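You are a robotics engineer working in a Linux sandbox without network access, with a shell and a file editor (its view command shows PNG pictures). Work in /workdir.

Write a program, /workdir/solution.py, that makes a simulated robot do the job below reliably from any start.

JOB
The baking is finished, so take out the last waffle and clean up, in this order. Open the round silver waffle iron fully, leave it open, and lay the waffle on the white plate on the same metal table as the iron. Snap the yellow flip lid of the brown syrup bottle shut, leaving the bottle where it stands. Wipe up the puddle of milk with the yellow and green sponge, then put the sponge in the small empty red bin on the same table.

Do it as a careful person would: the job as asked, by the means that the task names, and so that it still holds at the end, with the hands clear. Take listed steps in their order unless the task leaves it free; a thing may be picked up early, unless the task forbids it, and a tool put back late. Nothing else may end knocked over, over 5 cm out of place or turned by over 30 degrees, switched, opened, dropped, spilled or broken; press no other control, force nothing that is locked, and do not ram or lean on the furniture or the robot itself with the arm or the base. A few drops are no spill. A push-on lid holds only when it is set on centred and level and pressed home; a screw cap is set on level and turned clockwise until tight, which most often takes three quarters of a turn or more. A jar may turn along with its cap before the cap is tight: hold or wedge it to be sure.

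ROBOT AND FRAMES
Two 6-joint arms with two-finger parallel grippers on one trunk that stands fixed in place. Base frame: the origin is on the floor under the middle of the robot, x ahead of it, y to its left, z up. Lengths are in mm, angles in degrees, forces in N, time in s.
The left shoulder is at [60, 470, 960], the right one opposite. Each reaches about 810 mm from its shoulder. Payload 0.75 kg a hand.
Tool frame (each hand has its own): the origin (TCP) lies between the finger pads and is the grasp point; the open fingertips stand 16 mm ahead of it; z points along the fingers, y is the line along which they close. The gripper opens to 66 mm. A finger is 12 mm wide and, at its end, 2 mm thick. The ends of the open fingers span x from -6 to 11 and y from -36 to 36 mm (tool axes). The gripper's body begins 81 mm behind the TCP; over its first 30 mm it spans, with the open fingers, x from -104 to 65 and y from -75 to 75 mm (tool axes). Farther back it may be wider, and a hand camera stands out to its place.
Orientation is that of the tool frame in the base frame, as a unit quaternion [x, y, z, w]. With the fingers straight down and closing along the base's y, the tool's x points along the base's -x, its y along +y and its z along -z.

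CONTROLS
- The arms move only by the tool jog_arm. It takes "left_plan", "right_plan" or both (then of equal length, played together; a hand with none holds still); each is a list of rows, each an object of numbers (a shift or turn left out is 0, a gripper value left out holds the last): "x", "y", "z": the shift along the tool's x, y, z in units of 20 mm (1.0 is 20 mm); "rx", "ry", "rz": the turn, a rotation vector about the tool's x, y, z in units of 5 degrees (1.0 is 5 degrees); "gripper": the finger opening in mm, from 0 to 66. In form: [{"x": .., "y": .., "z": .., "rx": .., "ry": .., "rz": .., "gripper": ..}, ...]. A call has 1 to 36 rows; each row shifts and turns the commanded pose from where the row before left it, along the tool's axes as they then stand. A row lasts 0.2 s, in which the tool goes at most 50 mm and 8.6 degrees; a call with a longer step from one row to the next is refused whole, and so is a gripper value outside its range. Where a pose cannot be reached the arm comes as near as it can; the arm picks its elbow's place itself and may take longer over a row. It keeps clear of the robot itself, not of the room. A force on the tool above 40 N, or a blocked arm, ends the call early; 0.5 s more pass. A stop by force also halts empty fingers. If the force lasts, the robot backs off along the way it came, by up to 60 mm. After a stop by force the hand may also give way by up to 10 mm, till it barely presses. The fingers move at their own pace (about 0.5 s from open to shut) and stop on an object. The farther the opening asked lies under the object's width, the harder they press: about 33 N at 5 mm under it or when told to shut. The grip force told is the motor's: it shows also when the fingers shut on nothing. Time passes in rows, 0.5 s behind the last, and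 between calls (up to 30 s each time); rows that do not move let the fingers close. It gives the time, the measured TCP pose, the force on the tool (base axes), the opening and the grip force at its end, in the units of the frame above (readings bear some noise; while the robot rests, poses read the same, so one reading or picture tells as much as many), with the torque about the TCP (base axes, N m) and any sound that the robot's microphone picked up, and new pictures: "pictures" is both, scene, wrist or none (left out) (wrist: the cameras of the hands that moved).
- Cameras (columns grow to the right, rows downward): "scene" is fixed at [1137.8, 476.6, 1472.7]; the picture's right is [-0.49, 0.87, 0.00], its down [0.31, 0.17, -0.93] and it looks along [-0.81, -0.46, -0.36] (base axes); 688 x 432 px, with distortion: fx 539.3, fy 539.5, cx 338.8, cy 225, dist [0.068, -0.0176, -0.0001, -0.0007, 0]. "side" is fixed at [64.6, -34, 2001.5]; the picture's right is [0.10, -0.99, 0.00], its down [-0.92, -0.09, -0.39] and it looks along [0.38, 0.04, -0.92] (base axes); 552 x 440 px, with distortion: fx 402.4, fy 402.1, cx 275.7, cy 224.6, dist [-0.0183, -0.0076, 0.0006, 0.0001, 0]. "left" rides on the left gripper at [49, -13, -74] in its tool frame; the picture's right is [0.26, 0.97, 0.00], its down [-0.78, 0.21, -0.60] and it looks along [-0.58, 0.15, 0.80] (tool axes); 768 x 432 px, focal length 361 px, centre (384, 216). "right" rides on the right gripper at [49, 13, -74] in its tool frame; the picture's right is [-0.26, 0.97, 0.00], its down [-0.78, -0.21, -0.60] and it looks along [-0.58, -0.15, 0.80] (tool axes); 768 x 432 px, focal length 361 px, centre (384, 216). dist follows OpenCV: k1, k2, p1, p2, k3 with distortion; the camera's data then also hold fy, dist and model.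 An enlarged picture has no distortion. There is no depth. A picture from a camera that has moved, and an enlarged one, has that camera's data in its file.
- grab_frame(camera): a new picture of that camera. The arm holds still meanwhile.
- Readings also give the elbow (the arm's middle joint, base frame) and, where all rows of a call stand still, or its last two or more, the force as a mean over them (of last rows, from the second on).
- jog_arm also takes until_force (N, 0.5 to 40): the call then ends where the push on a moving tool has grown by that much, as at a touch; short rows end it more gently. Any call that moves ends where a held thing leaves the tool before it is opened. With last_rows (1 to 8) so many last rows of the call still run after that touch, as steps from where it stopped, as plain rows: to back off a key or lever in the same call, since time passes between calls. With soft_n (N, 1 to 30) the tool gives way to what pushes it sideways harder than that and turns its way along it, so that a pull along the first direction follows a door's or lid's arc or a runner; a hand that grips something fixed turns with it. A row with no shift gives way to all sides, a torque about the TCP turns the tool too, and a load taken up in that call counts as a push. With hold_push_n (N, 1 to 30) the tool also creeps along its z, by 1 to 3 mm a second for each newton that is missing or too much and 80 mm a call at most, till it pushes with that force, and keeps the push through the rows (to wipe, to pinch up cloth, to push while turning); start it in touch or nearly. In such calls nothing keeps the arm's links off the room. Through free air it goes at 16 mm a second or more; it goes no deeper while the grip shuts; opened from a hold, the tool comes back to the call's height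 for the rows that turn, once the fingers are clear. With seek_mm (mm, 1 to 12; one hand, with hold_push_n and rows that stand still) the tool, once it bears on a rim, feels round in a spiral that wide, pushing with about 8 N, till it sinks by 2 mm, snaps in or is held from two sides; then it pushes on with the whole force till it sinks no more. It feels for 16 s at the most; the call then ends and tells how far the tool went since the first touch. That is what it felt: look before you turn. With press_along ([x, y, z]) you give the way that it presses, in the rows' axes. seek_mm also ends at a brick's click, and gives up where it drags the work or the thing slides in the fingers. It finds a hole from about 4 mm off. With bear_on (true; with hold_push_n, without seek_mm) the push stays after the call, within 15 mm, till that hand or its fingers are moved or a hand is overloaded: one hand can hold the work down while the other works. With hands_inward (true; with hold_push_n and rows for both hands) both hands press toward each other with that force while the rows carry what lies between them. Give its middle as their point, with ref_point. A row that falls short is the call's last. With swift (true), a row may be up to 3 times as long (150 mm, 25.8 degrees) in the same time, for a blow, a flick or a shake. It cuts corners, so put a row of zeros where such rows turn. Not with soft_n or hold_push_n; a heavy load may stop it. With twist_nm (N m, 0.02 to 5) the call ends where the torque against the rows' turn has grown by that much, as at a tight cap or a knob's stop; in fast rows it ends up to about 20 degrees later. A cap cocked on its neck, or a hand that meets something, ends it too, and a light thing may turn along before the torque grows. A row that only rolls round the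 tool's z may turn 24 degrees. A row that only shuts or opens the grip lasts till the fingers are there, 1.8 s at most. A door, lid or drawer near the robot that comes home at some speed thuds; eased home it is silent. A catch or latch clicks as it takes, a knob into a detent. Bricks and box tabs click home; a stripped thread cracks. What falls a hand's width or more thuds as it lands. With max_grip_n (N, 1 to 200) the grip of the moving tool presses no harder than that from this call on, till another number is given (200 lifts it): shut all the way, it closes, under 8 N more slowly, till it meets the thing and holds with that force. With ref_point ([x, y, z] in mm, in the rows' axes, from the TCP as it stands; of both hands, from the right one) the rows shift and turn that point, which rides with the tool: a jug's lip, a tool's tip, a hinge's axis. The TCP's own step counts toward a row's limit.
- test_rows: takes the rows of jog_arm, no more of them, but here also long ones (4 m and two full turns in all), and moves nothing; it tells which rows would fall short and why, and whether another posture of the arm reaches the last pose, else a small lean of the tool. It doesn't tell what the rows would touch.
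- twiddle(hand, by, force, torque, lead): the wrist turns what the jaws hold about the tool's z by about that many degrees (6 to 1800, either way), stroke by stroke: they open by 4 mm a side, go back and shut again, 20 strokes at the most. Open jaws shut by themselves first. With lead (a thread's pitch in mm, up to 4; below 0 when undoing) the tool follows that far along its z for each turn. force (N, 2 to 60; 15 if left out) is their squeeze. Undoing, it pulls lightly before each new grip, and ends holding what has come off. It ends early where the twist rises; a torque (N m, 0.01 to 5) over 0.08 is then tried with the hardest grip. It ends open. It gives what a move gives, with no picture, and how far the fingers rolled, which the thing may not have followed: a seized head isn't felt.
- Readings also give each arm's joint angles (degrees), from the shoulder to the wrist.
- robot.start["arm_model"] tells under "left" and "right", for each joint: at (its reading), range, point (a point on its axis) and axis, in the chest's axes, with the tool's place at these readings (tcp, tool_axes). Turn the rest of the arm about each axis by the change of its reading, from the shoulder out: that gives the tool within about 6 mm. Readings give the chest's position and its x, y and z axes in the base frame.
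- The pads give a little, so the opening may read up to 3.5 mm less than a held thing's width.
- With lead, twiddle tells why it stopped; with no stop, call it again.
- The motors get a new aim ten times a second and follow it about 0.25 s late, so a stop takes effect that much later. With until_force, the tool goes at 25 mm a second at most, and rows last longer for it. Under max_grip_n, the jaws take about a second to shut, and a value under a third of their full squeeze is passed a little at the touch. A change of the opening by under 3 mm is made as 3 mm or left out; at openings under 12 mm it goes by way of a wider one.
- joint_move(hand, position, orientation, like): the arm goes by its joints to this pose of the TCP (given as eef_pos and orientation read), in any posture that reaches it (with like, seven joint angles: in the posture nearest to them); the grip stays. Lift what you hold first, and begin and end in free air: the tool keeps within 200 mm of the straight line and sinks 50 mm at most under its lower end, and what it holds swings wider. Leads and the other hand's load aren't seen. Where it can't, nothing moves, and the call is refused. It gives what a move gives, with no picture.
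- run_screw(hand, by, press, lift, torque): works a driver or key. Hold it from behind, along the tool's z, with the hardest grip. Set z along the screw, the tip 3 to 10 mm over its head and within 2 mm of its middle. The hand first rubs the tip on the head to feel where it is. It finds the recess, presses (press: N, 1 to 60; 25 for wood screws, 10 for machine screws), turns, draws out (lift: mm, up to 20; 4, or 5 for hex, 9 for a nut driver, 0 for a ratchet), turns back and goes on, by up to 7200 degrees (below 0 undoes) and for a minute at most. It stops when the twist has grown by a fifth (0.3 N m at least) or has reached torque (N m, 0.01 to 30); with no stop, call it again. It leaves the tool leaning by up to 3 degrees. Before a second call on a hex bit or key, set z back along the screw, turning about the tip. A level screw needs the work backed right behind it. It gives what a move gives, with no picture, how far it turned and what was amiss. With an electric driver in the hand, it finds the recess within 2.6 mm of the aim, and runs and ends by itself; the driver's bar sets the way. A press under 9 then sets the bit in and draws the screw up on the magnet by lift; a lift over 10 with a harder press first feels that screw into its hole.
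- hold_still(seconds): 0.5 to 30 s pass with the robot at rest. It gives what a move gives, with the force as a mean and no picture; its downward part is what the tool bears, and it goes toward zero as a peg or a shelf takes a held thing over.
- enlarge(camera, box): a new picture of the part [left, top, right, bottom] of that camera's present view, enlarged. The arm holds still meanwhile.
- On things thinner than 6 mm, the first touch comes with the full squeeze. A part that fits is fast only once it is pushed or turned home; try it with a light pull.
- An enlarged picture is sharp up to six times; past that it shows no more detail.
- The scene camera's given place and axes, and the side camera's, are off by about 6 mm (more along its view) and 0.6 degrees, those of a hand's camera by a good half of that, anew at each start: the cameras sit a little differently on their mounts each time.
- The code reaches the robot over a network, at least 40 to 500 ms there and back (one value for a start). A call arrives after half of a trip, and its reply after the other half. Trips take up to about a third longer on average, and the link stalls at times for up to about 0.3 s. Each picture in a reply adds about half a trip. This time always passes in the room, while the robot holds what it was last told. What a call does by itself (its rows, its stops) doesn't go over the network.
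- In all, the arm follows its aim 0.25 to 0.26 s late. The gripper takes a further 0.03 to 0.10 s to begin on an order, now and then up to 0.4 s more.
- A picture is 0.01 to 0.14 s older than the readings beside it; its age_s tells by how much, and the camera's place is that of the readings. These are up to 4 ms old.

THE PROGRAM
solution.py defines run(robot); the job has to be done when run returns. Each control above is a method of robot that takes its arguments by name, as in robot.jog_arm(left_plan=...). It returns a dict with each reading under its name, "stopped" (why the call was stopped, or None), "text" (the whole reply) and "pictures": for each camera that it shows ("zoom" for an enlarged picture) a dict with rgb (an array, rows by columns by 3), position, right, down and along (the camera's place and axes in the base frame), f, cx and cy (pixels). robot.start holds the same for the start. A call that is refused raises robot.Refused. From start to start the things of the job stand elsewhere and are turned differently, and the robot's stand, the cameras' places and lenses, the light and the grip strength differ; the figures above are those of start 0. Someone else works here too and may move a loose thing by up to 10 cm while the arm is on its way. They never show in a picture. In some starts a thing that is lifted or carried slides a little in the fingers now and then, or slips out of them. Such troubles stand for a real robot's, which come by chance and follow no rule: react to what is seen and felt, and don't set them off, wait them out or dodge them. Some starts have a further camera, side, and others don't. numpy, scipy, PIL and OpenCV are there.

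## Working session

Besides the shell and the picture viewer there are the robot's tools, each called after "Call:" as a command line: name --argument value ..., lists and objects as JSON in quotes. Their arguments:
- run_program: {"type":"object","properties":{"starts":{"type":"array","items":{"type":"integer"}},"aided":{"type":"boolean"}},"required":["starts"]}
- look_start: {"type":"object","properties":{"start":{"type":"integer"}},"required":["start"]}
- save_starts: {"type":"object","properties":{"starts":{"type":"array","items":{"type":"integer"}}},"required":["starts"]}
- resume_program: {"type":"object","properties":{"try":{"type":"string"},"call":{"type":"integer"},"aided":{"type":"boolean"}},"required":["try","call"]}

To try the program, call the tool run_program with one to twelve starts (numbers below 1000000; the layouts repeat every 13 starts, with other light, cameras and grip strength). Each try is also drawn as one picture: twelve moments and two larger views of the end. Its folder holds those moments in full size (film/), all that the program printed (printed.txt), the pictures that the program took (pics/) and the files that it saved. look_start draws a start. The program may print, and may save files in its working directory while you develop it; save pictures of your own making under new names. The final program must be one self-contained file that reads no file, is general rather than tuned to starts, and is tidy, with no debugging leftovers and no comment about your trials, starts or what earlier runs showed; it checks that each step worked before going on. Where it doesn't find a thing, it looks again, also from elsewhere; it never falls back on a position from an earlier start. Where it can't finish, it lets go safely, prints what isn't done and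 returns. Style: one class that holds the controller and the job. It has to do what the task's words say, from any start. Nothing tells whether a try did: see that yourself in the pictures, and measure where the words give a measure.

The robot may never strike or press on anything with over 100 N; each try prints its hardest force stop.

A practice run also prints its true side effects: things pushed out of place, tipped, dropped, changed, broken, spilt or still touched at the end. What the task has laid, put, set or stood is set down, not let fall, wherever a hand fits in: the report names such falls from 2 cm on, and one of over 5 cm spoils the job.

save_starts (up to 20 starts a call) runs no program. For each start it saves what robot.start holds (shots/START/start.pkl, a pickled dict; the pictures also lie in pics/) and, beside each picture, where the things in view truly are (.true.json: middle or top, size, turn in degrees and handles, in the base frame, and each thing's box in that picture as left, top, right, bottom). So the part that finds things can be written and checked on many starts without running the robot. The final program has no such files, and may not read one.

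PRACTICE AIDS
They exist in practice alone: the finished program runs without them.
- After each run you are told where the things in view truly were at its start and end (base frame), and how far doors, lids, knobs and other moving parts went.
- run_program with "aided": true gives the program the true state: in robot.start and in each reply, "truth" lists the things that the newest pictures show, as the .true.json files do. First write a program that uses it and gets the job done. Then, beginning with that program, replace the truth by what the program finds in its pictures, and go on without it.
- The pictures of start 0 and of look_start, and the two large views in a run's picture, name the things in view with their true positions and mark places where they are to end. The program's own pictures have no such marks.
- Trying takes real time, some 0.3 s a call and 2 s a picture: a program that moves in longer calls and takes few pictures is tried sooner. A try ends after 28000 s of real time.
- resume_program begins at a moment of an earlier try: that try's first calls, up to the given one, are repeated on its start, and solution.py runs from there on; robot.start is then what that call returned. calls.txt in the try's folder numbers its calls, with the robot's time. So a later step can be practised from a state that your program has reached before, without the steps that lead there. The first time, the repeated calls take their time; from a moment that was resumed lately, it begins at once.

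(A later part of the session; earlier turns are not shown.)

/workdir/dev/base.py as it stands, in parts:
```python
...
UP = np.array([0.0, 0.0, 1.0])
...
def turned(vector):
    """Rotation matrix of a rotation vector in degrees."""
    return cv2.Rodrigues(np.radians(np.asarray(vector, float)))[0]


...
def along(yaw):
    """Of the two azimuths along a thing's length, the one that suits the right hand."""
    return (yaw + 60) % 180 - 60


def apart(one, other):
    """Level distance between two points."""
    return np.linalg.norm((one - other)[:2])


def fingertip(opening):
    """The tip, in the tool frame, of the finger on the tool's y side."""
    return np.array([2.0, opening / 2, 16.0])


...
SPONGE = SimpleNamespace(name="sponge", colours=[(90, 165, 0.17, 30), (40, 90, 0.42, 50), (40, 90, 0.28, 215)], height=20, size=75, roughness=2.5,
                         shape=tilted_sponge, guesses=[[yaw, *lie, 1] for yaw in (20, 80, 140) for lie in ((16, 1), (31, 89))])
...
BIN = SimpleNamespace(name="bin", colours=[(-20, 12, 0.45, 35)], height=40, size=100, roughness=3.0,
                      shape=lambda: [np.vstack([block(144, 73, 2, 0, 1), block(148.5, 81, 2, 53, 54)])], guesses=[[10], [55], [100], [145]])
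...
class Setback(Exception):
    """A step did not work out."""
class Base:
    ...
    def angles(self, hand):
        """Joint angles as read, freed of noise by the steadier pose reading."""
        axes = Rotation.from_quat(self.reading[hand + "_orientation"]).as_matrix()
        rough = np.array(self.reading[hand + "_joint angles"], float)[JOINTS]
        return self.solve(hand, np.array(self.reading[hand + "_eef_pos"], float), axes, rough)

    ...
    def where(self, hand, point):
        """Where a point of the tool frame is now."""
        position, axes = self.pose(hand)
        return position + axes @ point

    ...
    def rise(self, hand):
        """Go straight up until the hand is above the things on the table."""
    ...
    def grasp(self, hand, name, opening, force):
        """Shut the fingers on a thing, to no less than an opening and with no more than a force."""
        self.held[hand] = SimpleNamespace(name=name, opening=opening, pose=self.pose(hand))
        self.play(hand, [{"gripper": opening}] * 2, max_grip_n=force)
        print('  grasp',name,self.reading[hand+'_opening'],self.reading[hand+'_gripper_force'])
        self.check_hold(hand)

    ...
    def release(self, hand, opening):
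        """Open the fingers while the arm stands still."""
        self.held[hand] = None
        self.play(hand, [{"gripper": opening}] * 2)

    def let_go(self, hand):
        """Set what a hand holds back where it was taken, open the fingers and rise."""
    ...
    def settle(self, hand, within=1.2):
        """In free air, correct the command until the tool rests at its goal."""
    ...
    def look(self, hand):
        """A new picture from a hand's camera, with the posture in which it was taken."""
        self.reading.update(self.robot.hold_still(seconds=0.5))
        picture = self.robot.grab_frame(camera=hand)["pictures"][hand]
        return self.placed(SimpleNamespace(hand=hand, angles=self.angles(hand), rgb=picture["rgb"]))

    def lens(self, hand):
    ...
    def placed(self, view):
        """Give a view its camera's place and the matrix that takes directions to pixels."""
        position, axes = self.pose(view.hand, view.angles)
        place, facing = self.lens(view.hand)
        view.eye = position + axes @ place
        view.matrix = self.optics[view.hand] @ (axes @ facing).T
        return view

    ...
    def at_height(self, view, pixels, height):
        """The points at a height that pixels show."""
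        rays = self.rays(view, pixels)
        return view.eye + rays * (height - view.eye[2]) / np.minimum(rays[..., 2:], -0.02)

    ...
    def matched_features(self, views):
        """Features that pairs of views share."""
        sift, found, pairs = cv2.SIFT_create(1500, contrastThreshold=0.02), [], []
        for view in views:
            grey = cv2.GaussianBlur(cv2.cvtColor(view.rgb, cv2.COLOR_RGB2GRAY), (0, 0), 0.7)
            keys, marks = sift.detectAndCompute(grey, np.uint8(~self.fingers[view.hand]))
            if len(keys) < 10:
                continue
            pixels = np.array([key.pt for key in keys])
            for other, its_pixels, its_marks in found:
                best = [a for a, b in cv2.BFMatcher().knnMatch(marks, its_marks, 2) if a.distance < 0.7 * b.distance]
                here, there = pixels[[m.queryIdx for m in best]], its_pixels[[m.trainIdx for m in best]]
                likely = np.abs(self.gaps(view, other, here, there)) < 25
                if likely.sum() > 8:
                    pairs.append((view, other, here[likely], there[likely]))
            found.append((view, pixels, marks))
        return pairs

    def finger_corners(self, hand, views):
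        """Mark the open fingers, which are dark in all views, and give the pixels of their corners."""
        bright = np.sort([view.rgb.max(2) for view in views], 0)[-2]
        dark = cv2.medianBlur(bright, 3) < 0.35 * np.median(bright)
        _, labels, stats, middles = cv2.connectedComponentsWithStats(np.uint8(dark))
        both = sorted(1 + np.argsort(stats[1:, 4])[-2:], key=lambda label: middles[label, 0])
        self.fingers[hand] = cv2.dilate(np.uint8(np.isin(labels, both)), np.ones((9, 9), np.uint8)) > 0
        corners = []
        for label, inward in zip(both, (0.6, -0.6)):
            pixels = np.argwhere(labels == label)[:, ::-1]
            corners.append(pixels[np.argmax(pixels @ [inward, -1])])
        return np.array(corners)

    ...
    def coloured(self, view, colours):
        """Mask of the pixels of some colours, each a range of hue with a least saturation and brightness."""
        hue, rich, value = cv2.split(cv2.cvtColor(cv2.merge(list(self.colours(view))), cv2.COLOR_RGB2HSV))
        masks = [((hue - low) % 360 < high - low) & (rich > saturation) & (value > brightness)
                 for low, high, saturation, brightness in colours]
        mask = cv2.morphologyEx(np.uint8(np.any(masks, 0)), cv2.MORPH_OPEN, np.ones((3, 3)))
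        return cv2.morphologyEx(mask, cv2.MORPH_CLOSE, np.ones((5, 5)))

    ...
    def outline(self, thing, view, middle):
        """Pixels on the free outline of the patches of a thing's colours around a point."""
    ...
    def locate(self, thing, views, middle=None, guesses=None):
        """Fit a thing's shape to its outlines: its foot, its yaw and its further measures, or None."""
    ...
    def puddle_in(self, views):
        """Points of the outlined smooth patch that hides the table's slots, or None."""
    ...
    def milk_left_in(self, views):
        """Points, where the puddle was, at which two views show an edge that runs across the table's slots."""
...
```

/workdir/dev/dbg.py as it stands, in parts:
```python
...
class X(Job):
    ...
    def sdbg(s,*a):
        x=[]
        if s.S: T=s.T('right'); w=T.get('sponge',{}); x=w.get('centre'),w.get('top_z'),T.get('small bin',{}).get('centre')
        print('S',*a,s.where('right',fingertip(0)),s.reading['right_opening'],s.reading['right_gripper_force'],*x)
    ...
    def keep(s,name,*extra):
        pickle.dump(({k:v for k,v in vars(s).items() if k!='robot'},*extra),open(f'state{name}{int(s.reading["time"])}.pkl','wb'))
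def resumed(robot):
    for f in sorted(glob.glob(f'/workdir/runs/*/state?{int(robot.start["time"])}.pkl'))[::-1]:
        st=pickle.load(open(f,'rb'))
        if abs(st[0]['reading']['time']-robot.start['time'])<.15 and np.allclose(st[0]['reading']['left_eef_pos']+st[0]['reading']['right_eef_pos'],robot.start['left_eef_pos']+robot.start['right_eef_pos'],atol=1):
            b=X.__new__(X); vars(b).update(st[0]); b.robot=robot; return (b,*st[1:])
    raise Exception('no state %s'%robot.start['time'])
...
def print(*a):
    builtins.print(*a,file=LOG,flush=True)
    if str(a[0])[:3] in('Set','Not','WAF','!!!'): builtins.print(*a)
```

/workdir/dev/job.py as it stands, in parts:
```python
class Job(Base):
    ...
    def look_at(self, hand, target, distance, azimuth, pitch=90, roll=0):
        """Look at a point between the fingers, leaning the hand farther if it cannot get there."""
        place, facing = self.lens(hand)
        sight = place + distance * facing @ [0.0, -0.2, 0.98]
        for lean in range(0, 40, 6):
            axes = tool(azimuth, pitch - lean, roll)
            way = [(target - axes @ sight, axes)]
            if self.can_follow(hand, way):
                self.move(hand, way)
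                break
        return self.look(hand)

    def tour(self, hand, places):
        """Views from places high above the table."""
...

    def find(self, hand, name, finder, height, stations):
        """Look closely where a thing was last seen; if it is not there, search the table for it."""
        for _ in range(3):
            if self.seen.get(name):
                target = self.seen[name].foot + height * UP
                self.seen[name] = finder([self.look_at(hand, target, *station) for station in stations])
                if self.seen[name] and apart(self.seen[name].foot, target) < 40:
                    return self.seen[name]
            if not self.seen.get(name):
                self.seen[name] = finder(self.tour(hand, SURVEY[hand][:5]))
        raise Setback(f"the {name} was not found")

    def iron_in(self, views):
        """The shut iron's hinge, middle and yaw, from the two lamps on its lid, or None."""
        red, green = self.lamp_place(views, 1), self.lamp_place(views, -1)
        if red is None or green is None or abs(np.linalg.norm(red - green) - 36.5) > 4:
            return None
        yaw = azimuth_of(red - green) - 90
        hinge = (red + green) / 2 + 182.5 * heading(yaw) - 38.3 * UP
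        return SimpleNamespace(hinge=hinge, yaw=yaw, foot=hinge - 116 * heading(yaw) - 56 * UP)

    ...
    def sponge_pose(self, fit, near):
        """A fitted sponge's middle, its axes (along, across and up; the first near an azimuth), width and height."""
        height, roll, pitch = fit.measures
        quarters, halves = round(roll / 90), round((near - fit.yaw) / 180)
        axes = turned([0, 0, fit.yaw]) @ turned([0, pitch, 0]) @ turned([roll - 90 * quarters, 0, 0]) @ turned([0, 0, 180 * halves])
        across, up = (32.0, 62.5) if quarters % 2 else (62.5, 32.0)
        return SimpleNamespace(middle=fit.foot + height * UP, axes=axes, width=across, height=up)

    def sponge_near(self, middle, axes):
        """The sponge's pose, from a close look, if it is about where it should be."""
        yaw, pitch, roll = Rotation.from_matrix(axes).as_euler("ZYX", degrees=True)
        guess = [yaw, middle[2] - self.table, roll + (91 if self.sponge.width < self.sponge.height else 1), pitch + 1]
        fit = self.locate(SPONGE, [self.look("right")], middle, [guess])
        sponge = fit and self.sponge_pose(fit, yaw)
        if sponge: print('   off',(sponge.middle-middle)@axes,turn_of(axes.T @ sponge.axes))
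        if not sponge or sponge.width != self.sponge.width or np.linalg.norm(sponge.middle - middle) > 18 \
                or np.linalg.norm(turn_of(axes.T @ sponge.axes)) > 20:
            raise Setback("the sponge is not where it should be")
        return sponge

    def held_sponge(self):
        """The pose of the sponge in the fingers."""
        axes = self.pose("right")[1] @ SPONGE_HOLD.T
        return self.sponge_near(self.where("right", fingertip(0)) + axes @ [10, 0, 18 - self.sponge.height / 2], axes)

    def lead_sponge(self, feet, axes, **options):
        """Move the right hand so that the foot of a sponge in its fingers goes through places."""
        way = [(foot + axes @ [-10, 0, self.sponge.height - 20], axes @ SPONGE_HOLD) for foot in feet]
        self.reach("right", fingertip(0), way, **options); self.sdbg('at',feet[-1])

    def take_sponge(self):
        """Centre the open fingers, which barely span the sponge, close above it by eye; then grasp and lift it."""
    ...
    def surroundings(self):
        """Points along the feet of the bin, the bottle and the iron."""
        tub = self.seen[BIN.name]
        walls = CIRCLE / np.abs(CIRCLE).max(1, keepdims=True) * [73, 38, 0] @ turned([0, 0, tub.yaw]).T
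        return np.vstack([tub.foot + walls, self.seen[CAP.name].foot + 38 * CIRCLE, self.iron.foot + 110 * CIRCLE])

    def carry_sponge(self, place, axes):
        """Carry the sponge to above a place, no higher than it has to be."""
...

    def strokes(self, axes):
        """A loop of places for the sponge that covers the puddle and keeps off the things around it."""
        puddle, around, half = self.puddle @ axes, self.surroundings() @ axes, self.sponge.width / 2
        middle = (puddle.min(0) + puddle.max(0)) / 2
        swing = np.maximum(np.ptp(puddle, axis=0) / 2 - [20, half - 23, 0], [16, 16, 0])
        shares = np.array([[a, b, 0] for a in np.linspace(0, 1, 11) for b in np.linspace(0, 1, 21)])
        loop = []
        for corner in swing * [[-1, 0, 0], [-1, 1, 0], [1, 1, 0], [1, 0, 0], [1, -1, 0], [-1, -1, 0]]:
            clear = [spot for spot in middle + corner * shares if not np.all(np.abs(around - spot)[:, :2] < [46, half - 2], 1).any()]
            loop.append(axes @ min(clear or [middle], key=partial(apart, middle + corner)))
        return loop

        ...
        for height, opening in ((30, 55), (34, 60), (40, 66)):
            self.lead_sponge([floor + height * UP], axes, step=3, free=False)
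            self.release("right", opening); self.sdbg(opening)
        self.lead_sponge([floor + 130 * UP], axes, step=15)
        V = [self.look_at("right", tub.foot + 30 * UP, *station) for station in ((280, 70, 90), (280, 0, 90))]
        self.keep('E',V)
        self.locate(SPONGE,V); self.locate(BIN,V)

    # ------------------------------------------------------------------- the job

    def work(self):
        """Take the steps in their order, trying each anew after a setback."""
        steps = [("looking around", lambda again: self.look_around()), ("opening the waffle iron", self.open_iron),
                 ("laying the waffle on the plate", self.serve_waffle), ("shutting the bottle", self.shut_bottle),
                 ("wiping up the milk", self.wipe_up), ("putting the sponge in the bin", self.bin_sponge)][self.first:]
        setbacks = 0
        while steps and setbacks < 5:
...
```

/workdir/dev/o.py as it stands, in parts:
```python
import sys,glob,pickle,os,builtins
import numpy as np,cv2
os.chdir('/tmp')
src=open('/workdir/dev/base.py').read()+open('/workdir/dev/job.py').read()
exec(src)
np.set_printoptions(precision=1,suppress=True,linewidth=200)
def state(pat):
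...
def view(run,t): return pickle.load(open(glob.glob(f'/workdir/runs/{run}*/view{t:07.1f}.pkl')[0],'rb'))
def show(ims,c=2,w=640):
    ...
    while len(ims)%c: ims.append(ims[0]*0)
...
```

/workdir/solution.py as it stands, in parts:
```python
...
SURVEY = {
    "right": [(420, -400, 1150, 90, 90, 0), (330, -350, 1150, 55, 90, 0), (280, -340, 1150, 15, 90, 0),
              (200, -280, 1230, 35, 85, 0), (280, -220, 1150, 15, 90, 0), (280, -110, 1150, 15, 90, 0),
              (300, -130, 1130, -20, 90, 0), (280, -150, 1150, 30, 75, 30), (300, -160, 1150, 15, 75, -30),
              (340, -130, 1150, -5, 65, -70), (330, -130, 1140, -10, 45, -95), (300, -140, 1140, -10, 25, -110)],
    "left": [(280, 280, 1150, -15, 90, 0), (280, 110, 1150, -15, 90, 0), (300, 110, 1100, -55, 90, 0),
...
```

View /workdir/view/a.png

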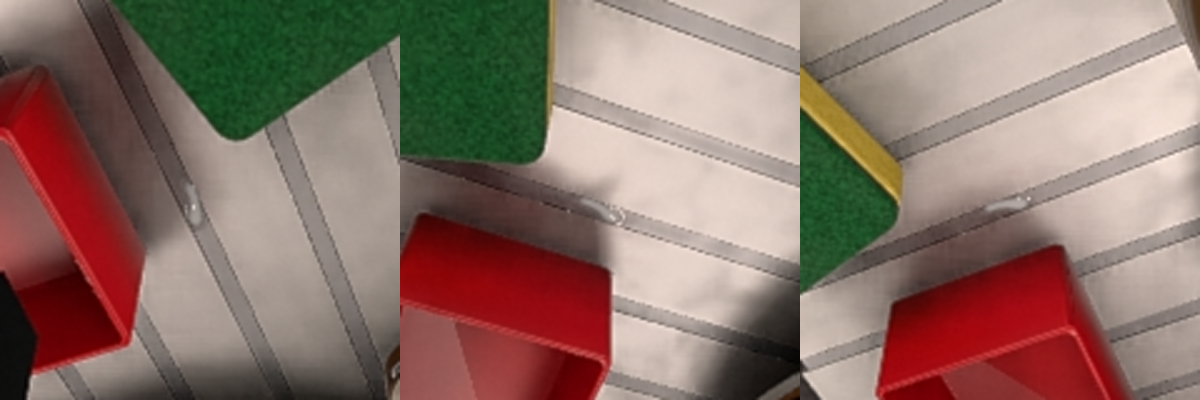

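```bash
cd /workdir && python3 - <<'E'
s=open('dev/base.py').read()
s=s.replace('''        return self.placed(SimpleNamespace(hand=hand, angles=self.angles(hand), rgb=picture["rgb"]))
''','''        view = SimpleNamespace(hand=hand, angles=self.angles(hand), rgb=picture["rgb"], hidden=self.fingers.get(hand))
        if self.held[hand]:
            dark = cv2.medianBlur(view.rgb.max(2), 5) < 0.25 * np.percentile(view.rgb, 98)
            view.hidden = cv2.dilate(np.uint8(dark) | self.coloured(view, SPONGE.colours), np.ones((11, 11))) > 0
        return self.placed(view)
''')
s=s.replace('self.fingers[view.hand]','view.hidden')
s=s.replace('''        corners = []
        for label''','''        for view in views:
            view.hidden = self.fingers[hand]
        corners = []
        for label''')
open('dev/base.py','w').write(s)
s=open('dev/o.py').read()
s+='''
def hid(s,v,held=False):
    v.hidden=s.fingers[v.hand]
    if held:
        dark = cv2.medianBlur(v.rgb.max(2), 5) < 0.25 * np.percentile(v.rgb, 98)
        v.hidden = cv2.dilate(np.uint8(dark) | s.coloured(v, SPONGE.colours), np.ones((11, 11))) > 0
    return v
def ov(s,thing,v,mid):
    im=v.rgb.copy(); im[v.hidden]=im[v.hidden]//2+np.uint8([0,0,60])
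    for p in s.outline(thing,v,mid): cv2.circle(im,tuple(map(int,p)),1,(0,255,255),-1)
    return im
'''
open('dev/o.py','w').write(s)
E
ls runs/038*/ | tr '\n' ' '
cat > /tmp/t.py <<'E'
exec(open('/workdir/dev/o.py').read())
s,=state('038*/stateH*'); v=hid(s,view('038',s.reading['time']),True); t=s.seen['bin']; print(t)
s.locate(BIN,[v],t.foot+40*UP,[[t.yaw]]); s.locate(BIN,[v],t.foot+[15,15,40],[[t.yaw+10]]);s.locate(BIN,[v],t.foot+[-15,-15,40],[[t.yaw+10]])
show([ov(s,BIN,v,t.foot+40*UP)],1,768)
E
python3 /tmp/t.py
```

```text
calls.txt film film.png log.txt pics printed.txt solution.py stateD308.pkl stateD328.pkl stateD347.pkl stateD379.pkl stateE418.pkl stateH391.pkl view00270.6.pkl view00275.3.pkl view00287.6.pkl view00292.0.pkl view00298.7.pkl view00308.0.pkl view00328.1.pkl view00347.6.pkl view00379.7.pkl view00391.9.pkl view00414.0.pkl view00418.7.pkl namespace(foot=array([ 492.7, -322.9,  851.1]), yaw=np.float64(92.061758474862), measure=np.float64(92.061758474862))
   bin [ 496.8 -385.2   90.4] 45 1.0 0.28
   bin [ 497.3 -388.1   91.8] 45 1.0 0.08
   bin [ 497.3 -388.1   91.8] 45 1.0 0.06
```

View /workdir/view/a.png

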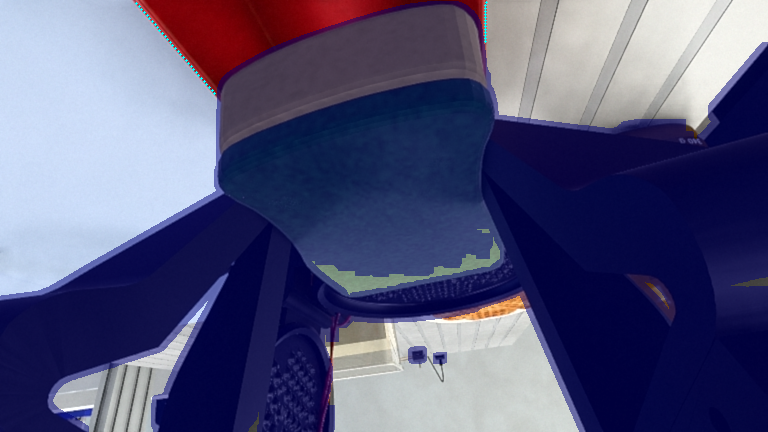

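```bash
cd /workdir && python3 - <<'E'
s=open('dev/job.py').read()
s=s.replace('''        """Look at a point between the fingers, leaning the hand farther if it cannot get there."""''','''        """Look at a point, between the fingers or past what they hold, leaning the hand if it cannot get there."""''')
s=s.replace("sight = place + distance * facing @ [0.0, -0.2, 0.98]","sight = place + distance * facing @ ([0.53, -0.33, 0.78] if self.held[hand] else [0.0, -0.2, 0.98])")
a=s.index('    def strokes('); b=s.index('    # ------------------------------------------------------------------- the job')
s=s[:a]+'''    def strokes(self, milk, axes, overlap):
        """A way for the sponge that covers the milk and overlaps the things around it by no more than so much."""
        milk, around, half = milk @ axes, self.surroundings() @ axes, np.array([48, self.sponge.width / 2])
        middle = (milk.min(0) + milk.max(0)) / 2
        swing = np.maximum(np.ptp(milk, axis=0) / 2 - [*(half - 25), 0], [16, 16, 0])
        shares = np.array([[a, b, 0] for a in np.linspace(0, 1, 11) for b in np.linspace(0, 1, 21)])
        loop = []
        for corner in swing * [[-1, 0, 0], [-1, 1, 0], [1, 1, 0], [1, 0, 0], [1, -1, 0], [-1, -1, 0]]:
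            clear = [spot for spot in middle + corner * shares if np.all(np.any(np.abs(around - spot)[:, :2] > half - overlap, 1))]
            loop.append(axes @ min(clear or [middle], key=partial(apart, middle + corner)))
        return np.array(loop + loop[:1] + loop[3:] + loop[::-1])

    def wipe_up(self, again):
        """Wipe over the puddle until no milk is seen; marks that outlast three wipes are taken for the table's own."""
        if self.puddle is None:
            self.puddle = self.puddle_in(self.tour("right", SURVEY["right"][:7]))
        if self.puddle is None:
            raise Setback("the puddle was not found")
        self.find("right", BIN.name, partial(self.locate, BIN), BIN.height, [(320, 10, 85)])
        self.keep('S')
        self.take_sponge()
        axes, milk, middle = turned([0, 0, self.iron.yaw + 90]), self.puddle, self.puddle.mean(0)
        for depth in (5, 7, 9):
            way = self.strokes(milk, axes, 2 * depth - 8)
            self.carry_sponge(way[0], axes)
            self.lead_sponge(way - depth * UP, axes, step=7, free=False)
            self.rise("right")
            views = [self.look_at("right", middle, 370, azimuth) for azimuth in (60, 25, -10)]
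            left = self.milk_left_in(views)
            self.keep('D',views,self.puddle,None)
            if len(left) < 8:
                return
            milk = np.vstack([self.puddle, left])
        puddle = self.puddle_in(views)
        if puddle is not None and apart(puddle.mean(0), middle) < 50:
            raise Setback("the milk is still there")

    def sponge_in_bin(self):
        """Whether the sponge shows through the bin's opening, and only there, from two sides."""
        tub = self.find("right", BIN.name, partial(self.locate, BIN), BIN.height, [(280, 70, 90), (280, 0, 90)])
        for view in tub.views:
            edge = self.at_height(view, self.outline(SPONGE, view, tub.foot + 36 * UP), self.table + 54)
            inside = np.all(np.abs((edge - tub.foot) @ turned([0, 0, tub.yaw]))[:, :2] < [82, 48], 1)
            print('   inbin',len(inside),inside.sum())
            if inside.sum() < max(20, 0.9 * len(inside)):
                return False
        return True

    def bin_sponge(self, again):
        """Lower the sponge into the bin end first, since the open fingers do not fit in beside it."""
        if not self.held["right"]:
            if self.sponge_in_bin():
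                return
            self.take_sponge()
        before, views = self.seen[BIN.name], []
        axes = turned([0, 0, along(before.yaw)])
        for back in (55, 0):
            self.carry_sponge(before.foot - back * axes[:, 0], axes)
            views.append(self.look("right"))
        self.held_sponge(); self.keep('H',views)
        tub = self.locate(BIN, views, before.foot + BIN.height * UP, [[along(before.yaw) + 1]])
        if not tub or apart(tub.foot, before.foot) > 35 or abs(tub.yaw - along(before.yaw)) > 20:
            raise Setback("the bin has moved")
        axes, floor = turned([0, 0, tub.yaw]), tub.foot + 4 * UP
        self.lead_sponge([floor + 64 * UP], axes, step=6)
        self.settle("right")
        if self.sponge.width > self.sponge.height:
            steps = [(50, 19, None), (33, 33, 55), (35, 33, 60), (40, 33, 66), (130, 33, None)]
        else:
            steps = [(2, 0, 44), (100, 0, 66)]
        for height, tilt, opening in steps:
            self.lead_sponge([floor + height * UP], axes @ turned([0, tilt, 0]), step=5, turn=3, free=False)
            if opening:
                self.release("right", opening); self.sdbg(opening)
        if not self.sponge_in_bin():
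            raise Setback("the sponge is not in the bin")

'''+s[b:]
a=s.index('    def find('); b=s.index('    def iron_in(')
s=s[:a]+'''    def find(self, hand, name, finder, height, stations):
        """Look closely where a thing was last seen; if it is not there, search the table for it."""
        for _ in range(3):
            if self.seen.get(name):
                target = self.seen[name].foot + height * UP
                views = [self.look_at(hand, target, *station) for station in stations]
                self.seen[name] = found = finder(views)
                if found and apart(found.foot, target) < 40:
                    found.views = views
                    return found
            if not self.seen.get(name):
                self.seen[name] = finder(self.tour(hand, SURVEY[hand][:5]))
        raise Setback(f"the {name} was not found")

'''+s[b:]
open('dev/job.py','w').write(s)
E
grep -n "measure" dev/job.py | cut -c1-140; dev/mk
```

```text
103:        edge = self.outline(WAFFLE, view, waffle.foot + waffle.measures[0] * UP)
104:        inward = waffle.foot - self.at_height(view, edge, self.table + waffle.measures[0] - 5)
144:        if not waffle or abs(waffle.measures[0] - 54) > 4 or apart(waffle.foot, self.iron.foot) > 16:
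159:        angle = max(cap.measures[0], 15)
180:        if find([(170, 70, 88), (200, 10, 80)]).measures[0] > (12 if clicked else 0):
187:        height, roll, pitch = fit.measures
```

Call:
run_program --starts '[103,104,105,106,107,108]'

```text
start 103: the program ran to its end; ended at 438 s after 326 calls; force stops 0; side effects: sponge was laid on the spill, not wiped over it; picture: runs/039_start103/film.png
truly, at the start (base frame, mm): waffle iron lid middle [480.0, -100.0, 925.0], turned to -0.0 degrees (shut 0.0, open 100.0); side plate middle [427.0, 142.0, 860.0], turned 89.0 degrees; maple flavour bottle flip lid middle [340.0, -164.0, 1037.0], turned to 70.0 degrees (shut 0.0, open 150.0); sponge middle [352.0, -355.0, 866.0]; red bin top [518.0, -315.0, 854.0], turned -84.0 degrees; maple flavour bottle middle [340.0, -180.0, 933.0], turned 0.0 degrees; small bin middle [518.0, -315.0, 878.0], turned -84.0 degrees
truly, at the end (base frame, mm): waffle iron lid middle [647.0, -100.0, 1027.0], turned to 100.0 degrees (shut 0.0, open 100.0); waffle middle [427.0, 137.0, 866.0]; side plate middle [431.0, 136.0, 860.0], turned 89.0 degrees; maple flavour bottle flip lid middle [340.0, -180.0, 1021.0], turned to -0.0 degrees (shut 0.0, open 150.0); sponge middle [346.0, -353.0, 883.0]; red bin top [518.0, -315.0, 854.0], turned -84.0 degrees; maple flavour bottle middle [340.0, -180.0, 933.0], turned 0.0 degrees; small bin middle [518.0, -315.0, 878.0], turned -84.0 degrees
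truly, parts that move: waffle iron lid turns from 0 (shut) to 100 (open) degrees: -0 at the start, -0 to 100 on the way, 100 at the end; maple flavour bottle flip lid turns from 0 (shut) to 150 (open) degrees: 70 at the start, -0 to 70 on the way, -0 at the end; browning dial turns from 0 (shut) to 240 (open) degrees: 0 at the start, 0 to 0 on the way, 0 at the end
Setback in wiping up the milk: the sponge is not where it should be
Setback in wiping up the milk: the sponge is not where it should be
Setback in wiping up the milk: the sponge is not where it should be
Setback in wiping up the milk: the sponge is not where it should be
Setback in wiping up the milk: the sponge is not where it should be
Not done: wiping up the milk, putting the sponge in the bin

start 104: the program ran to its end; ended at 509 s after 350 calls; force stops 0; side effects: sponge was laid on the spill, not wiped over it; picture: runs/039_start104/film.png
truly, at the start (base frame, mm): waffle iron lid middle [480.0, -100.0, 925.0], turned to -0.0 degrees (shut 0.0, open 100.0); side plate middle [395.0, 70.0, 860.0], turned -90.0 degrees; maple flavour bottle flip lid middle [340.0, -164.0, 1037.0], turned to 70.0 degrees (shut 0.0, open 150.0); sponge middle [356.0, -369.0, 866.0]; red bin top [514.0, -327.0, 854.0], turned -87.0 degrees; maple flavour bottle middle [340.0, -180.0, 933.0], turned 0.0 degrees; small bin middle [514.0, -327.0, 878.0], turned -87.0 degrees
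truly, at the end (base frame, mm): waffle iron lid middle [647.0, -99.0, 1028.0], turned to 100.0 degrees (shut 0.0, open 100.0); waffle middle [395.0, 59.0, 874.0]; side plate middle [410.0, 137.0, 860.0], turned -94.0 degrees; maple flavour bottle flip lid middle [340.0, -180.0, 1021.0], turned to -0.0 degrees (shut 0.0, open 150.0); sponge middle [357.0, -382.0, 883.0]; red bin top [514.0, -327.0, 854.0], turned -87.0 degrees; maple flavour bottle middle [340.0, -180.0, 933.0], turned 0.0 degrees; small bin middle [514.0, -327.0, 878.0], turned -87.0 degrees
truly, parts that move: waffle iron lid turns from 0 (shut) to 100 (open) degrees: -0 at the start, -0 to 100 on the way, 100 at the end; maple flavour bottle flip lid turns from 0 (shut) to 150 (open) degrees: 70 at the start, -0 to 70 on the way, -0 at the end; browning dial turns from 0 (shut) to 240 (open) degrees: 0 at the start, 0 to 0 on the way, 0 at the end
Setback in wiping up the milk: the sponge is not where it should be
Setback in wiping up the milk: the sponge is not where it should be
Setback in wiping up the milk: the sponge is not where it should be
Setback in wiping up the milk: the sponge is not where it should be
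Setback in wiping up the milk: the sponge is not where it should be
Not done: wiping up the milk, putting the sponge in the bin

start 105: the program ran to its end; ended at 501 s after 344 calls; force stops 0; side effects: sponge was laid on the spill, not wiped over it; picture: runs/039_start105/film.png
truly, at the start (base frame, mm): waffle iron lid middle [480.0, -100.0, 925.0], turned to -0.0 degrees (shut 0.0, open 100.0); side plate middle [419.0, 186.0, 860.0], turned 0.0 degrees; maple flavour bottle flip lid middle [340.0, -164.0, 1037.0], turned to 70.0 degrees (shut 0.0, open 150.0); sponge middle [351.0, -355.0, 866.0]; red bin top [497.0, -321.0, 854.0], turned -166.0 degrees; maple flavour bottle middle [340.0, -180.0, 933.0], turned 0.0 degrees; small bin middle [497.0, -321.0, 878.0], turned -166.0 degrees
truly, at the end (base frame, mm): waffle iron lid middle [649.0, -99.0, 1028.0], turned to 100.0 degrees (shut 0.0, open 100.0); waffle middle [409.0, 194.0, 866.0]; side plate middle [419.0, 187.0, 860.0], turned 0.0 degrees; maple flavour bottle flip lid middle [340.0, -180.0, 1021.0], turned to -0.0 degrees (shut 0.0, open 150.0); sponge middle [327.0, -348.0, 866.0]; red bin top [497.0, -321.0, 854.0], turned -166.0 degrees; maple flavour bottle middle [340.0, -180.0, 933.0], turned 0.0 degrees; small bin middle [497.0, -321.0, 878.0], turned -166.0 degrees
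truly, parts that move: waffle iron lid turns from 0 (shut) to 100 (open) degrees: -0 at the start, -0 to 100 on the way, 100 at the end; maple flavour bottle flip lid turns from 0 (shut) to 150 (open) degrees: 70 at the start, -0 to 70 on the way, -0 at the end; browning dial turns from 0 (shut) to 240 (open) degrees: 0 at the start, 0 to 0 on the way, 0 at the end
Setback in wiping up the milk: the sponge is not where it should be
Setback in wiping up the milk: the sponge is not where it should be
Setback in wiping up the milk: the sponge is not where it should be
Setback in wiping up the milk: the sponge is not where it should be
Setback in wiping up the milk: the sponge is not where it should be
Not done: wiping up the milk, putting the sponge in the bin

start 106: the program ran to its end; ended at 521 s after 355 calls; force stops 0; side effects: sponge was laid on the spill, not wiped over it; picture: runs/039_start106/film.png
truly, at the start (base frame, mm): waffle iron lid middle [480.0, -100.0, 925.0], turned to -0.0 degrees (shut 0.0, open 100.0); side plate middle [392.0, 193.0, 860.0], turned 168.0 degrees; maple flavour bottle flip lid middle [340.0, -164.0, 1037.0], turned to 70.0 degrees (shut 0.0, open 150.0); sponge middle [355.0, -348.0, 866.0]; red bin top [505.0, -310.0, 854.0], turned -90.0 degrees; maple flavour bottle middle [340.0, -180.0, 933.0], turned 0.0 degrees; small bin middle [505.0, -310.0, 878.0], turned -90.0 degrees
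truly, at the end (base frame, mm): waffle iron lid middle [647.0, -100.0, 1028.0], turned to 100.0 degrees (shut 0.0, open 100.0); waffle middle [395.0, 189.0, 866.0]; side plate middle [395.0, 189.0, 860.0], turned 168.0 degrees; maple flavour bottle flip lid middle [340.0, -180.0, 1021.0], turned to -0.0 degrees (shut 0.0, open 150.0); sponge middle [340.0, -330.0, 883.0]; red bin top [505.0, -310.0, 854.0], turned -90.0 degrees; maple flavour bottle middle [340.0, -180.0, 933.0], turned 0.0 degrees; small bin middle [505.0, -310.0, 878.0], turned -90.0 degrees
truly, parts that move: waffle iron lid turns from 0 (shut) to 100 (open) degrees: -0 at the start, -0 to 100 on the way, 100 at the end; maple flavour bottle flip lid turns from 0 (shut) to 150 (open) degrees: 70 at the start, -0 to 70 on the way, -0 at the end; browning dial turns from 0 (shut) to 240 (open) degrees: 0 at the start, 0 to 0 on the way, 0 at the end
Setback in wiping up the milk: the sponge is not where it should be
Setback in wiping up the milk: the sponge is not where it should be
Setback in wiping up the milk: the sponge is not where it should be
Setback in wiping up the milk: the sponge is not where it should be
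Setback in wiping up the milk: the sponge is not where it should be
Not done: wiping up the milk, putting the sponge in the bin

start 107: the program ran to its end; ended at 458 s after 335 calls; force stops 0; side effects: sponge was laid on the spill, not wiped over it; picture: runs/039_start107/film.png
truly, at the start (base frame, mm): waffle iron lid middle [480.0, -100.0, 925.0], turned to -0.0 degrees (shut 0.0, open 100.0); side plate middle [414.0, 192.0, 860.0], turned -152.0 degrees; maple flavour bottle flip lid middle [340.0, -164.0, 1037.0], turned to 70.0 degrees (shut 0.0, open 150.0); sponge middle [353.0, -369.0, 866.0]; red bin top [496.0, -324.0, 854.0], turned 2.0 degrees; maple flavour bottle middle [340.0, -180.0, 933.0], turned 0.0 degrees; small bin middle [496.0, -324.0, 878.0], turned 2.0 degrees
truly, at the end (base frame, mm): waffle iron lid middle [647.0, -100.0, 1028.0], turned to 100.0 degrees (shut 0.0, open 100.0); waffle middle [414.0, 188.0, 866.0]; side plate middle [416.0, 190.0, 860.0], turned -151.0 degrees; maple flavour bottle flip lid middle [340.0, -180.0, 1021.0], turned to -0.0 degrees (shut 0.0, open 150.0); sponge middle [356.0, -401.0, 882.0]; red bin top [496.0, -324.0, 854.0], turned 2.0 degrees; maple flavour bottle middle [340.0, -180.0, 933.0], turned 0.0 degrees; small bin middle [496.0, -324.0, 878.0], turned 2.0 degrees
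truly, parts that move: waffle iron lid turns from 0 (shut) to 100 (open) degrees: -0 at the start, -0 to 100 on the way, 100 at the end; maple flavour bottle flip lid turns from 0 (shut) to 150 (open) degrees: 70 at the start, -0 to 70 on the way, -0 at the end; browning dial turns from 0 (shut) to 240 (open) degrees: 0 at the start, 0 to 0 on the way, 0 at the end
Setback in wiping up the milk: the sponge is not where it should be
Setback in wiping up the milk: the sponge is not where it should be
Setback in wiping up the milk: the sponge is not where it should be
Setback in wiping up the milk: the sponge is not where it should be
Setback in wiping up the milk: the sponge is not where it should be
Not done: wiping up the milk, putting the sponge in the bin

start 108: the program ran to its end; ended at 482 s after 364 calls; force stops 0; side effects: sponge was laid on the spill, not wiped over it; picture: runs/039_start108/film.png
truly, at the start (base frame, mm): waffle iron lid middle [480.0, -100.0, 925.0], turned to -0.0 degrees (shut 0.0, open 100.0); side plate middle [395.0, 70.0, 860.0], turned -90.0 degrees; maple flavour bottle flip lid middle [340.0, -164.0, 1037.0], turned to 70.0 degrees (shut 0.0, open 150.0); sponge middle [361.0, -354.0, 866.0]; red bin top [505.0, -310.0, 854.0], turned -90.0 degrees; maple flavour bottle middle [340.0, -180.0, 933.0], turned 0.0 degrees; small bin middle [505.0, -310.0, 878.0], turned -90.0 degrees
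truly, at the end (base frame, mm): waffle iron lid middle [647.0, -100.0, 1027.0], turned to 100.0 degrees (shut 0.0, open 100.0); waffle middle [392.0, 69.0, 866.0]; side plate middle [395.0, 67.0, 860.0], turned -90.0 degrees; maple flavour bottle flip lid middle [340.0, -180.0, 1021.0], turned to -0.0 degrees (shut 0.0, open 150.0); sponge middle [355.0, -375.0, 883.0]; red bin top [505.0, -310.0, 854.0], turned -90.0 degrees; maple flavour bottle middle [340.0, -180.0, 933.0], turned 0.0 degrees; small bin middle [505.0, -310.0, 878.0], turned -90.0 degrees
truly, parts that move: waffle iron lid turns from 0 (shut) to 100 (open) degrees: -0 at the start, -0 to 100 on the way, 100 at the end; maple flavour bottle flip lid turns from 0 (shut) to 150 (open) degrees: 70 at the start, -0 to 70 on the way, -0 at the end; browning dial turns from 0 (shut) to 240 (open) degrees: 0 at the start, 0 to 0 on the way, 0 at the end
Setback in wiping up the milk: the sponge is not where it should be
Setback in wiping up the milk: the sponge is not where it should be
Setback in wiping up the milk: the sponge is not where it should be
Setback in wiping up the milk: the sponge is not where it should be
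Setback in wiping up the milk: the sponge is not where it should be
Not done: wiping up the milk, putting the sponge in the bin
```

```bash
cd /workdir && for n in 103 105 108; do echo == $n; grep -A200 "bottle \[" runs/039_start$n/log.txt | grep -v "^W " | tail -n +14 | head -n 26 | cut -c1-130; done
```

```text
== 103
   bin [ 520.5 -316.3    6.5] 171 1.0 0.32
   sponge [ 353.9 -358.3   32.3   17.7   -0.    -0.5] 239 1.0 0.46
S at [ 353.4 -358.6  922.7] [ 345.5 -366.5  935. ] 65.9 0.0
S at [ 353.8 -358.4  876.7] [ 345.5 -363.5  889.7] 65.9 0.0
   sponge [ 352.6 -359.4   31.8   18.1   -0.1    1.4] 201 1.0 0.12
   off [-1.6 -0.3  0.4] [-0.1  1.9 -0.5]
   aside [-9.4  0.5 20.2]
S at [ 352.3 -359.7  852.1] [ 344.9 -366.1  864. ] 65.9 0.0
   sponge [ 353.3 -360.3   33.    17.3    0.     1.5] 263 1.0 0.16
   off [ 0.2 -1.1 -0.8] [0.1 0.1 1.3]
  grasp sponge 47.9 4.9
S at [ 352.3 -359.7  874.1] [ 345.5 -364.9  887.1] 47.9 4.4
Setback in wiping up the milk: the sponge is not where it should be
   bin [ 521.  -316.5    6.4] 173 1.0 0.28
   sponge [ 355.2 -358.6   34.    18.     0.2   -0.5] 243 1.0 0.41
S at [ 354.9 -359.   923. ] [ 346.5 -366.   936.1] 65.7 0.1
S at [ 355.2 -358.7  877. ] [ 347.  -364.3  888.8] 65.7 0.0
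   sponge [ 354.2 -359.6   33.3   18.1   -0.     1.4] 201 1.0 0.12
   off [-1.4 -0.3  0.1] [-0.2  1.9 -0.7]
   aside [-9.3  0.2 20. ]
S at [ 353.9 -359.8  852.1] [ 345.5 -367.   864.8] 65.7 0.2
   sponge [ 354.3 -360.4   34.1   17.4   -0.     1.3] 258 1.0 0.16
   off [-0.4 -0.7 -0.7] [-0.  -0.1  0.8]
  grasp sponge 47.9 5.6
S at [ 353.9 -359.8  874.1] [ 346.4 -365.3  888.6] 47.9 4.6
Setback in wiping up the milk: the sponge is not where it should be
== 105
   plate [414. 186.] 0.82 0.29
   bottle [ 339.6 -179.7   90.5   68.3] 220 1.0 0.22
   bottle [ 339.8 -179.3   94.7   -6.5] 166 1.0 0.27
   bin [ 495.5 -321.9  103.9] 171 1.0 0.74
   sponge [ 350.2 -354.4   66.9   15.6    0.4   -0.5] 266 1.0 0.42
S at [ 350.4 -355.   922.7] [ 345.1 -365.1  933.3] 66.0 0.1
S at [ 350.3 -354.5  876.7] [ 344.9 -364.   886.7] 66.0 0.1
   sponge [ 351.2 -355.2   66.6   15.2   -0.3    0.9] 198 1.0 0.09
   off [-0.4 -1.2 -0.3] [-0.7  1.4 -0.3]
   aside [-11.2   1.1  20.8]
S at [ 351.2 -355.1  876.3] [ 347.4 -364.6  888.6] 66.0 0.0
   sponge [ 350.9 -355.4   66.6   15.3   -0.4    0.8] 198 1.0 0.1
   off [-0.2  0.2  0.1] [-0.1 -0.1  0. ]
   aside [-10.   -0.9  21.4]
S at [ 350.9 -355.2  876.4] [ 349.  -364.9  889.9] 66.0 0.1
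   sponge [ 351.  -355.3   66.5   15.4   -0.5    0.7] 196 1.0 0.09
   off [0.1 0.  0.1] [-0.1 -0.1 -0.1]
   aside [-9.8 -0.7 22.5]
S at [ 351.  -355.5  851.6] [ 345.6 -365.6  861.9] 66.0 0.1
   sponge [ 350.6 -355.3   66.3   13.3   -0.5    3.1] 283 0.98 0.47
   off [-0.2  0.4 -2.2] [-0.   2.4 -0.1]
  grasp sponge 48.6 5.3
S at [ 351.  -355.5  873.6] [ 346.3 -365.7  883.6] 48.4 5.0
Setback in wiping up the milk: the sponge is not where it should be
   bin [ 495.6 -321.9  104.1] 172 1.0 0.71
   sponge [ 348.3 -354.8   65.3   16.     0.4   -0.5] 266 1.0 0.43
== 108
   bottle [ 338.9 -173.2   92.8   -1.1] 171 1.0 0.28
   bin [ 506.1 -301.5    0.9] 172 1.0 0.38
   sponge [ 362.4 -348.   169.8   17.5    0.     1.3] 261 1.0 0.61
S at [ 361.2 -347.7  922.8] [ 350.8 -342.9  932.6] 66.0 0.1
S at [ 362.2 -347.9  876.9] [ 351.2 -343.3  887.4] 66.0 0.0
   sponge [ 361.8 -347.4   -9.9   18.1   -0.5    1.2] 199 1.0 0.13
   off [-0.7  0.5  0.6] [-0.4  2.5  0.3]
   aside [-11.    1.8  20.4]
S at [ 362.  -347.3  877.5] [ 352.8 -342.4  890. ] 66.0 0.0
   sponge [ 361.9 -347.7  -10.    18.1   -0.9    1.2] 197 1.0 0.14
   off [ 0.1 -0.3 -0. ] [-0.4  0.  -0.1]
   aside [-9.3  1.3 20.6]
S at [ 362.1 -347.6  877.4] [ 354.2 -344.2  890.8] 66.0 0.0
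   sponge [ 361.7 -347.5  -10.    18.    -0.8    1.2] 198 1.0 0.15
   off [-0.1  0.1 -0.1] [ 0.1 -0.  -0. ]
   aside [-10.7  -0.5  20.2]
S at [ 361.4 -347.7  852.4] [ 352.8 -344.7  863.1] 66.0 0.0
   sponge [ 351.7 -374.6   -1.6   22.6    7.4  -82.9] 264 0.65 1.75
   off [ -5.3 -28.4   4.1] [ 12.7 -83.5  11.8]
Setback in wiping up the milk: the sponge is not where it should be
   bin [ 506.4 -301.4    1. ] 174 1.0 0.37
   sponge [ 358.7 -361.7  -10.5   34.2   90.7   -1. ] 253 1.0 0.5
S at [ 357.7 -362.2  939.6] [ 346.  -357.6  979.2] 66.0 0.1
S at [ 358.9 -361.7  878.3] [ 347.9 -357.9  919.7] 66.0 0.1
   sponge [ 359.7 -362.3  -10.    33.1   91.    -0.6] 168 1.0 0.12
   off [ 1.1 -0.4 -1.2] [0.4 0.4 0.5]
```

```bash
cd /workdir && cat > /tmp/t.py <<'E'
import re,glob,numpy as np
num=lambda s:[float(x) for x in re.findall(r'-?\d+\.?\d*',s)]
for f in sorted(glob.glob('/workdir/runs/039*/log.txt')):
    L=open(f).read().split('\n'); print(f[14:26]); a=[]
    for i,l in enumerate(L):
        if l.startswith('   aside'):
            a.append(num(l)[1]); sp=num(L[i-2])
            if not L[i+4].startswith('   aside'):
                t=num(L[i+1]); y=np.radians(sp[2]); lat=-(t[3]-sp[0])*np.sin(y)+(t[4]-sp[1])*np.cos(y)
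                lat-= (t[5]-851-sp[3])*-np.sin(np.radians((sp[4]+45)%90-45))
                print('  yaw %4.0f roll %3.0f'%(sp[2],sp[4]),a,'bottom %.1f'%lat,L[i+3][:60]); a=[]
E
python3 /tmp/t.py
```

```text
039_start103
  yaw   32 roll  -0 [0.5] bottom -1.6    off [ 0.2 -1.1 -0.8] [0.1 0.1 1.3]
  yaw   33 roll  -0 [0.2] bottom -1.4    off [-0.4 -0.7 -0.7] [-0.  -0.1  0.8]
  yaw   35 roll  -0 [-0.3] bottom -0.0    off [ 5.3  0.9 -4.5] [-31.4 -49.9 -28.6]
  yaw   32 roll  89 [-0.4] bottom 0.1    off [-0.4  0.4  0.4] [ 0.5  0.8 -0.2]
  yaw   32 roll  87 [0.8, -0.0] bottom 0.8    off [-0.3  0.1  0.3] [ 0.6  0.7 -0.1]
039_start104
  yaw   18 roll  -0 [-1.4, -0.6] bottom -1.6    off [ 0.1 -1.  -0.8] [0.3 0.3 0.5]
  yaw   19 roll   0 [-0.3] bottom 0.4    off [ 6.1  6.6 -4.4] [ 40.5 -56.5  26.5]
  yaw   13 roll  87 [1.5, 1.6, -0.5] bottom -2.6    off [-0.   0.4  0.4] [ 1.   0.7 -0.3]
  yaw   14 roll  88 [1.0, 0.3] bottom -1.7    off [0.1 0.2 0.5] [ 0.5  0.8 -0.5]
  yaw   15 roll  89 [0.9, 0.3] bottom -2.3    off [-0.  -0.1  0.4] [ 0.3  0.7 -0.5]
039_start105
  yaw   66 roll  -0 [1.1, -0.9, -0.7] bottom 0.9    off [-0.2  0.4 -2.2] [-0.   2.4 -0.1]
  yaw   65 roll  -0 [-0.1] bottom 2.6    off [ 0.2  2.6 -2.1] [ 0.7  1.8 -0.7]
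  yaw   63 roll  -0 [-1.3, -0.5] bottom 2.6    off [ 0.1  2.2 -1.8] [ 0.8  1.4 -1.2]
  yaw   63 roll  -0 [0.2] bottom 2.5    off [ 0.1  1.9 -1.9] [ 0.7  1.2 -2.2]
  yaw   60 roll  -0 [0.4] bottom 2.0    off [ 0.2  1.6 -1.7] [ 1.2  1.3 -1.8]
039_start106
  yaw   42 roll   0 [-0.0] bottom -0.2    off [-1.5  0.9  4.1] [-16.   -3.2  -2.2]
  yaw   65 roll  87 [-0.5] bottom 0.1    off [-0.8 -0.2  1.5] [ 0.7  1.1 -0.6]
  yaw   66 roll  86 [-0.0] bottom 1.0    off [-1.5  0.1  1.3] [ 1.5  1.2 -0.7]
  yaw   65 roll  86 [-1.1, 1.7, 2.0, 1.4, 0.1] bottom 2.0    off [-0.8  0.2  1.3] [ 1.6  0.9 -0.6]
  yaw   66 roll  87 [0.2] bottom 2.5    off [-1.3 -0.2  1.2] [ 1.1  1.1 -0.7]
039_start107
  yaw   -2 roll  -1 [-0.3] bottom -0.0    off [-0.2  0.1 -1. ] [0.4 0.5 0.4]
  yaw    3 roll  -1 [0.0] bottom 1.1    off [ 0.5 -3.4  6.7] [30.2 -3.7 -3.6]
  yaw  -51 roll  92 [1.9, 0.4] bottom -2.0    off [-0.5 -0.4 -0.2] [-0.8  0.8  0.1]
  yaw  -50 roll  93 [-3.5, -0.7] bottom -0.8    off [-0.2 -0.4  0.6] [-1.4  0.5  0.1]
  yaw  -48 roll  93 [-0.4] bottom 0.5    off [ 0.1 -0.6 -0. ] [-1.7  0.4  0.1]
039_start108
  yaw  -10 roll  -1 [1.8, 1.3, -0.5] bottom 1.3    off [ -5.3 -28.4   4.1] [ 12.7 -83.5  11.8]
  yaw  -10 roll  91 [0.6] bottom 2.1    off [-0.6  0.3  0.2] [0.4 0.9 0.1]
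  yaw  -10 roll  91 [0.9, 1.1, 1.7, 0.9, -0.1] bottom 0.9    off [-0.  0.  0.] [0.4 0.7 0.3]
  yaw  -10 roll  92 [0.6] bottom -1.5    off [-0.2 -0.1 -0.1] [-0.3  0.5 -0.1]
  yaw  -10 roll  92 [0.3] bottom -2.4    off [-0.2 -0.1  0.3] [-0.7  0.6 -0.3]
```

```bash
cd /workdir && python3 - <<'E'
s=open('dev/job.py').read()
s=s.replace('''        fit = self.locate(SPONGE, [self.look("right")], middle, [guess])
''','''        view = self.look("right")
        view.hidden = self.fingers["right"]
        fit = self.locate(SPONGE, [view], middle, [guess])
''')
open('dev/job.py','w').write(s)
E
cat > dev/e12.py <<'E'
def run(robot):
    s,=resumed(robot); s.sdbg=lambda *a:0
    def tr(tag):
        T=s.T('right').get('sponge',{}); print(' ',tag,s.where('right',fingertip(0)),T.get('centre'),T.get('top_z'),s.reading['right_opening'],s.reading['right_gripper_force'])
    for g,off,ny in ((56,0,20),(56,2,60),(56,-3,90),(52,3,-20),(52,-4,40),(59,2,0),(56,4,20),(56,-5,20)):
      try:
        print('---',g,off)
        fit = s.find("right", SPONGE.name, partial(s.locate, SPONGE), SPONGE.height, [(280, 0, 85), (280, 70, 85)])
        s.sponge = sp = s.sponge_pose(fit, 30)
        if sp.width<40: print('standing'); return
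        s.lead_sponge([sp.middle + 55 * UP,sp.middle+11*UP], sp.axes, opening=66, step=15)
        sp=s.sponge_near(sp.middle,sp.axes); foot=sp.middle-16*UP+off*sp.axes[:,1]
        s.lead_sponge([foot+25*UP],sp.axes,opening=g,step=4); s.settle('right',0.7); tr('above')
        s.lead_sponge([foot+12*UP],sp.axes,step=4,free=False); tr('half')
        s.lead_sponge([foot],sp.axes,step=4,free=False); tr('down')
        s.grasp('right','sponge',47.5,12)
        s.lead_sponge([foot+22*UP],sp.axes,step=6); tr('lift'); s.held_sponge()
        ax=turned([0,0,ny]); home=np.array([355,-335,s.table])
        s.lead_sponge([home+22*UP,home+2*UP],ax,step=6); s.release('right',66); tr('rel'); s.rise('right'); tr('risen')
      except Setback as e:
        print('Setback',e); s.let_go('right')
E
dev/mk e12
```

```text
(no output)
```

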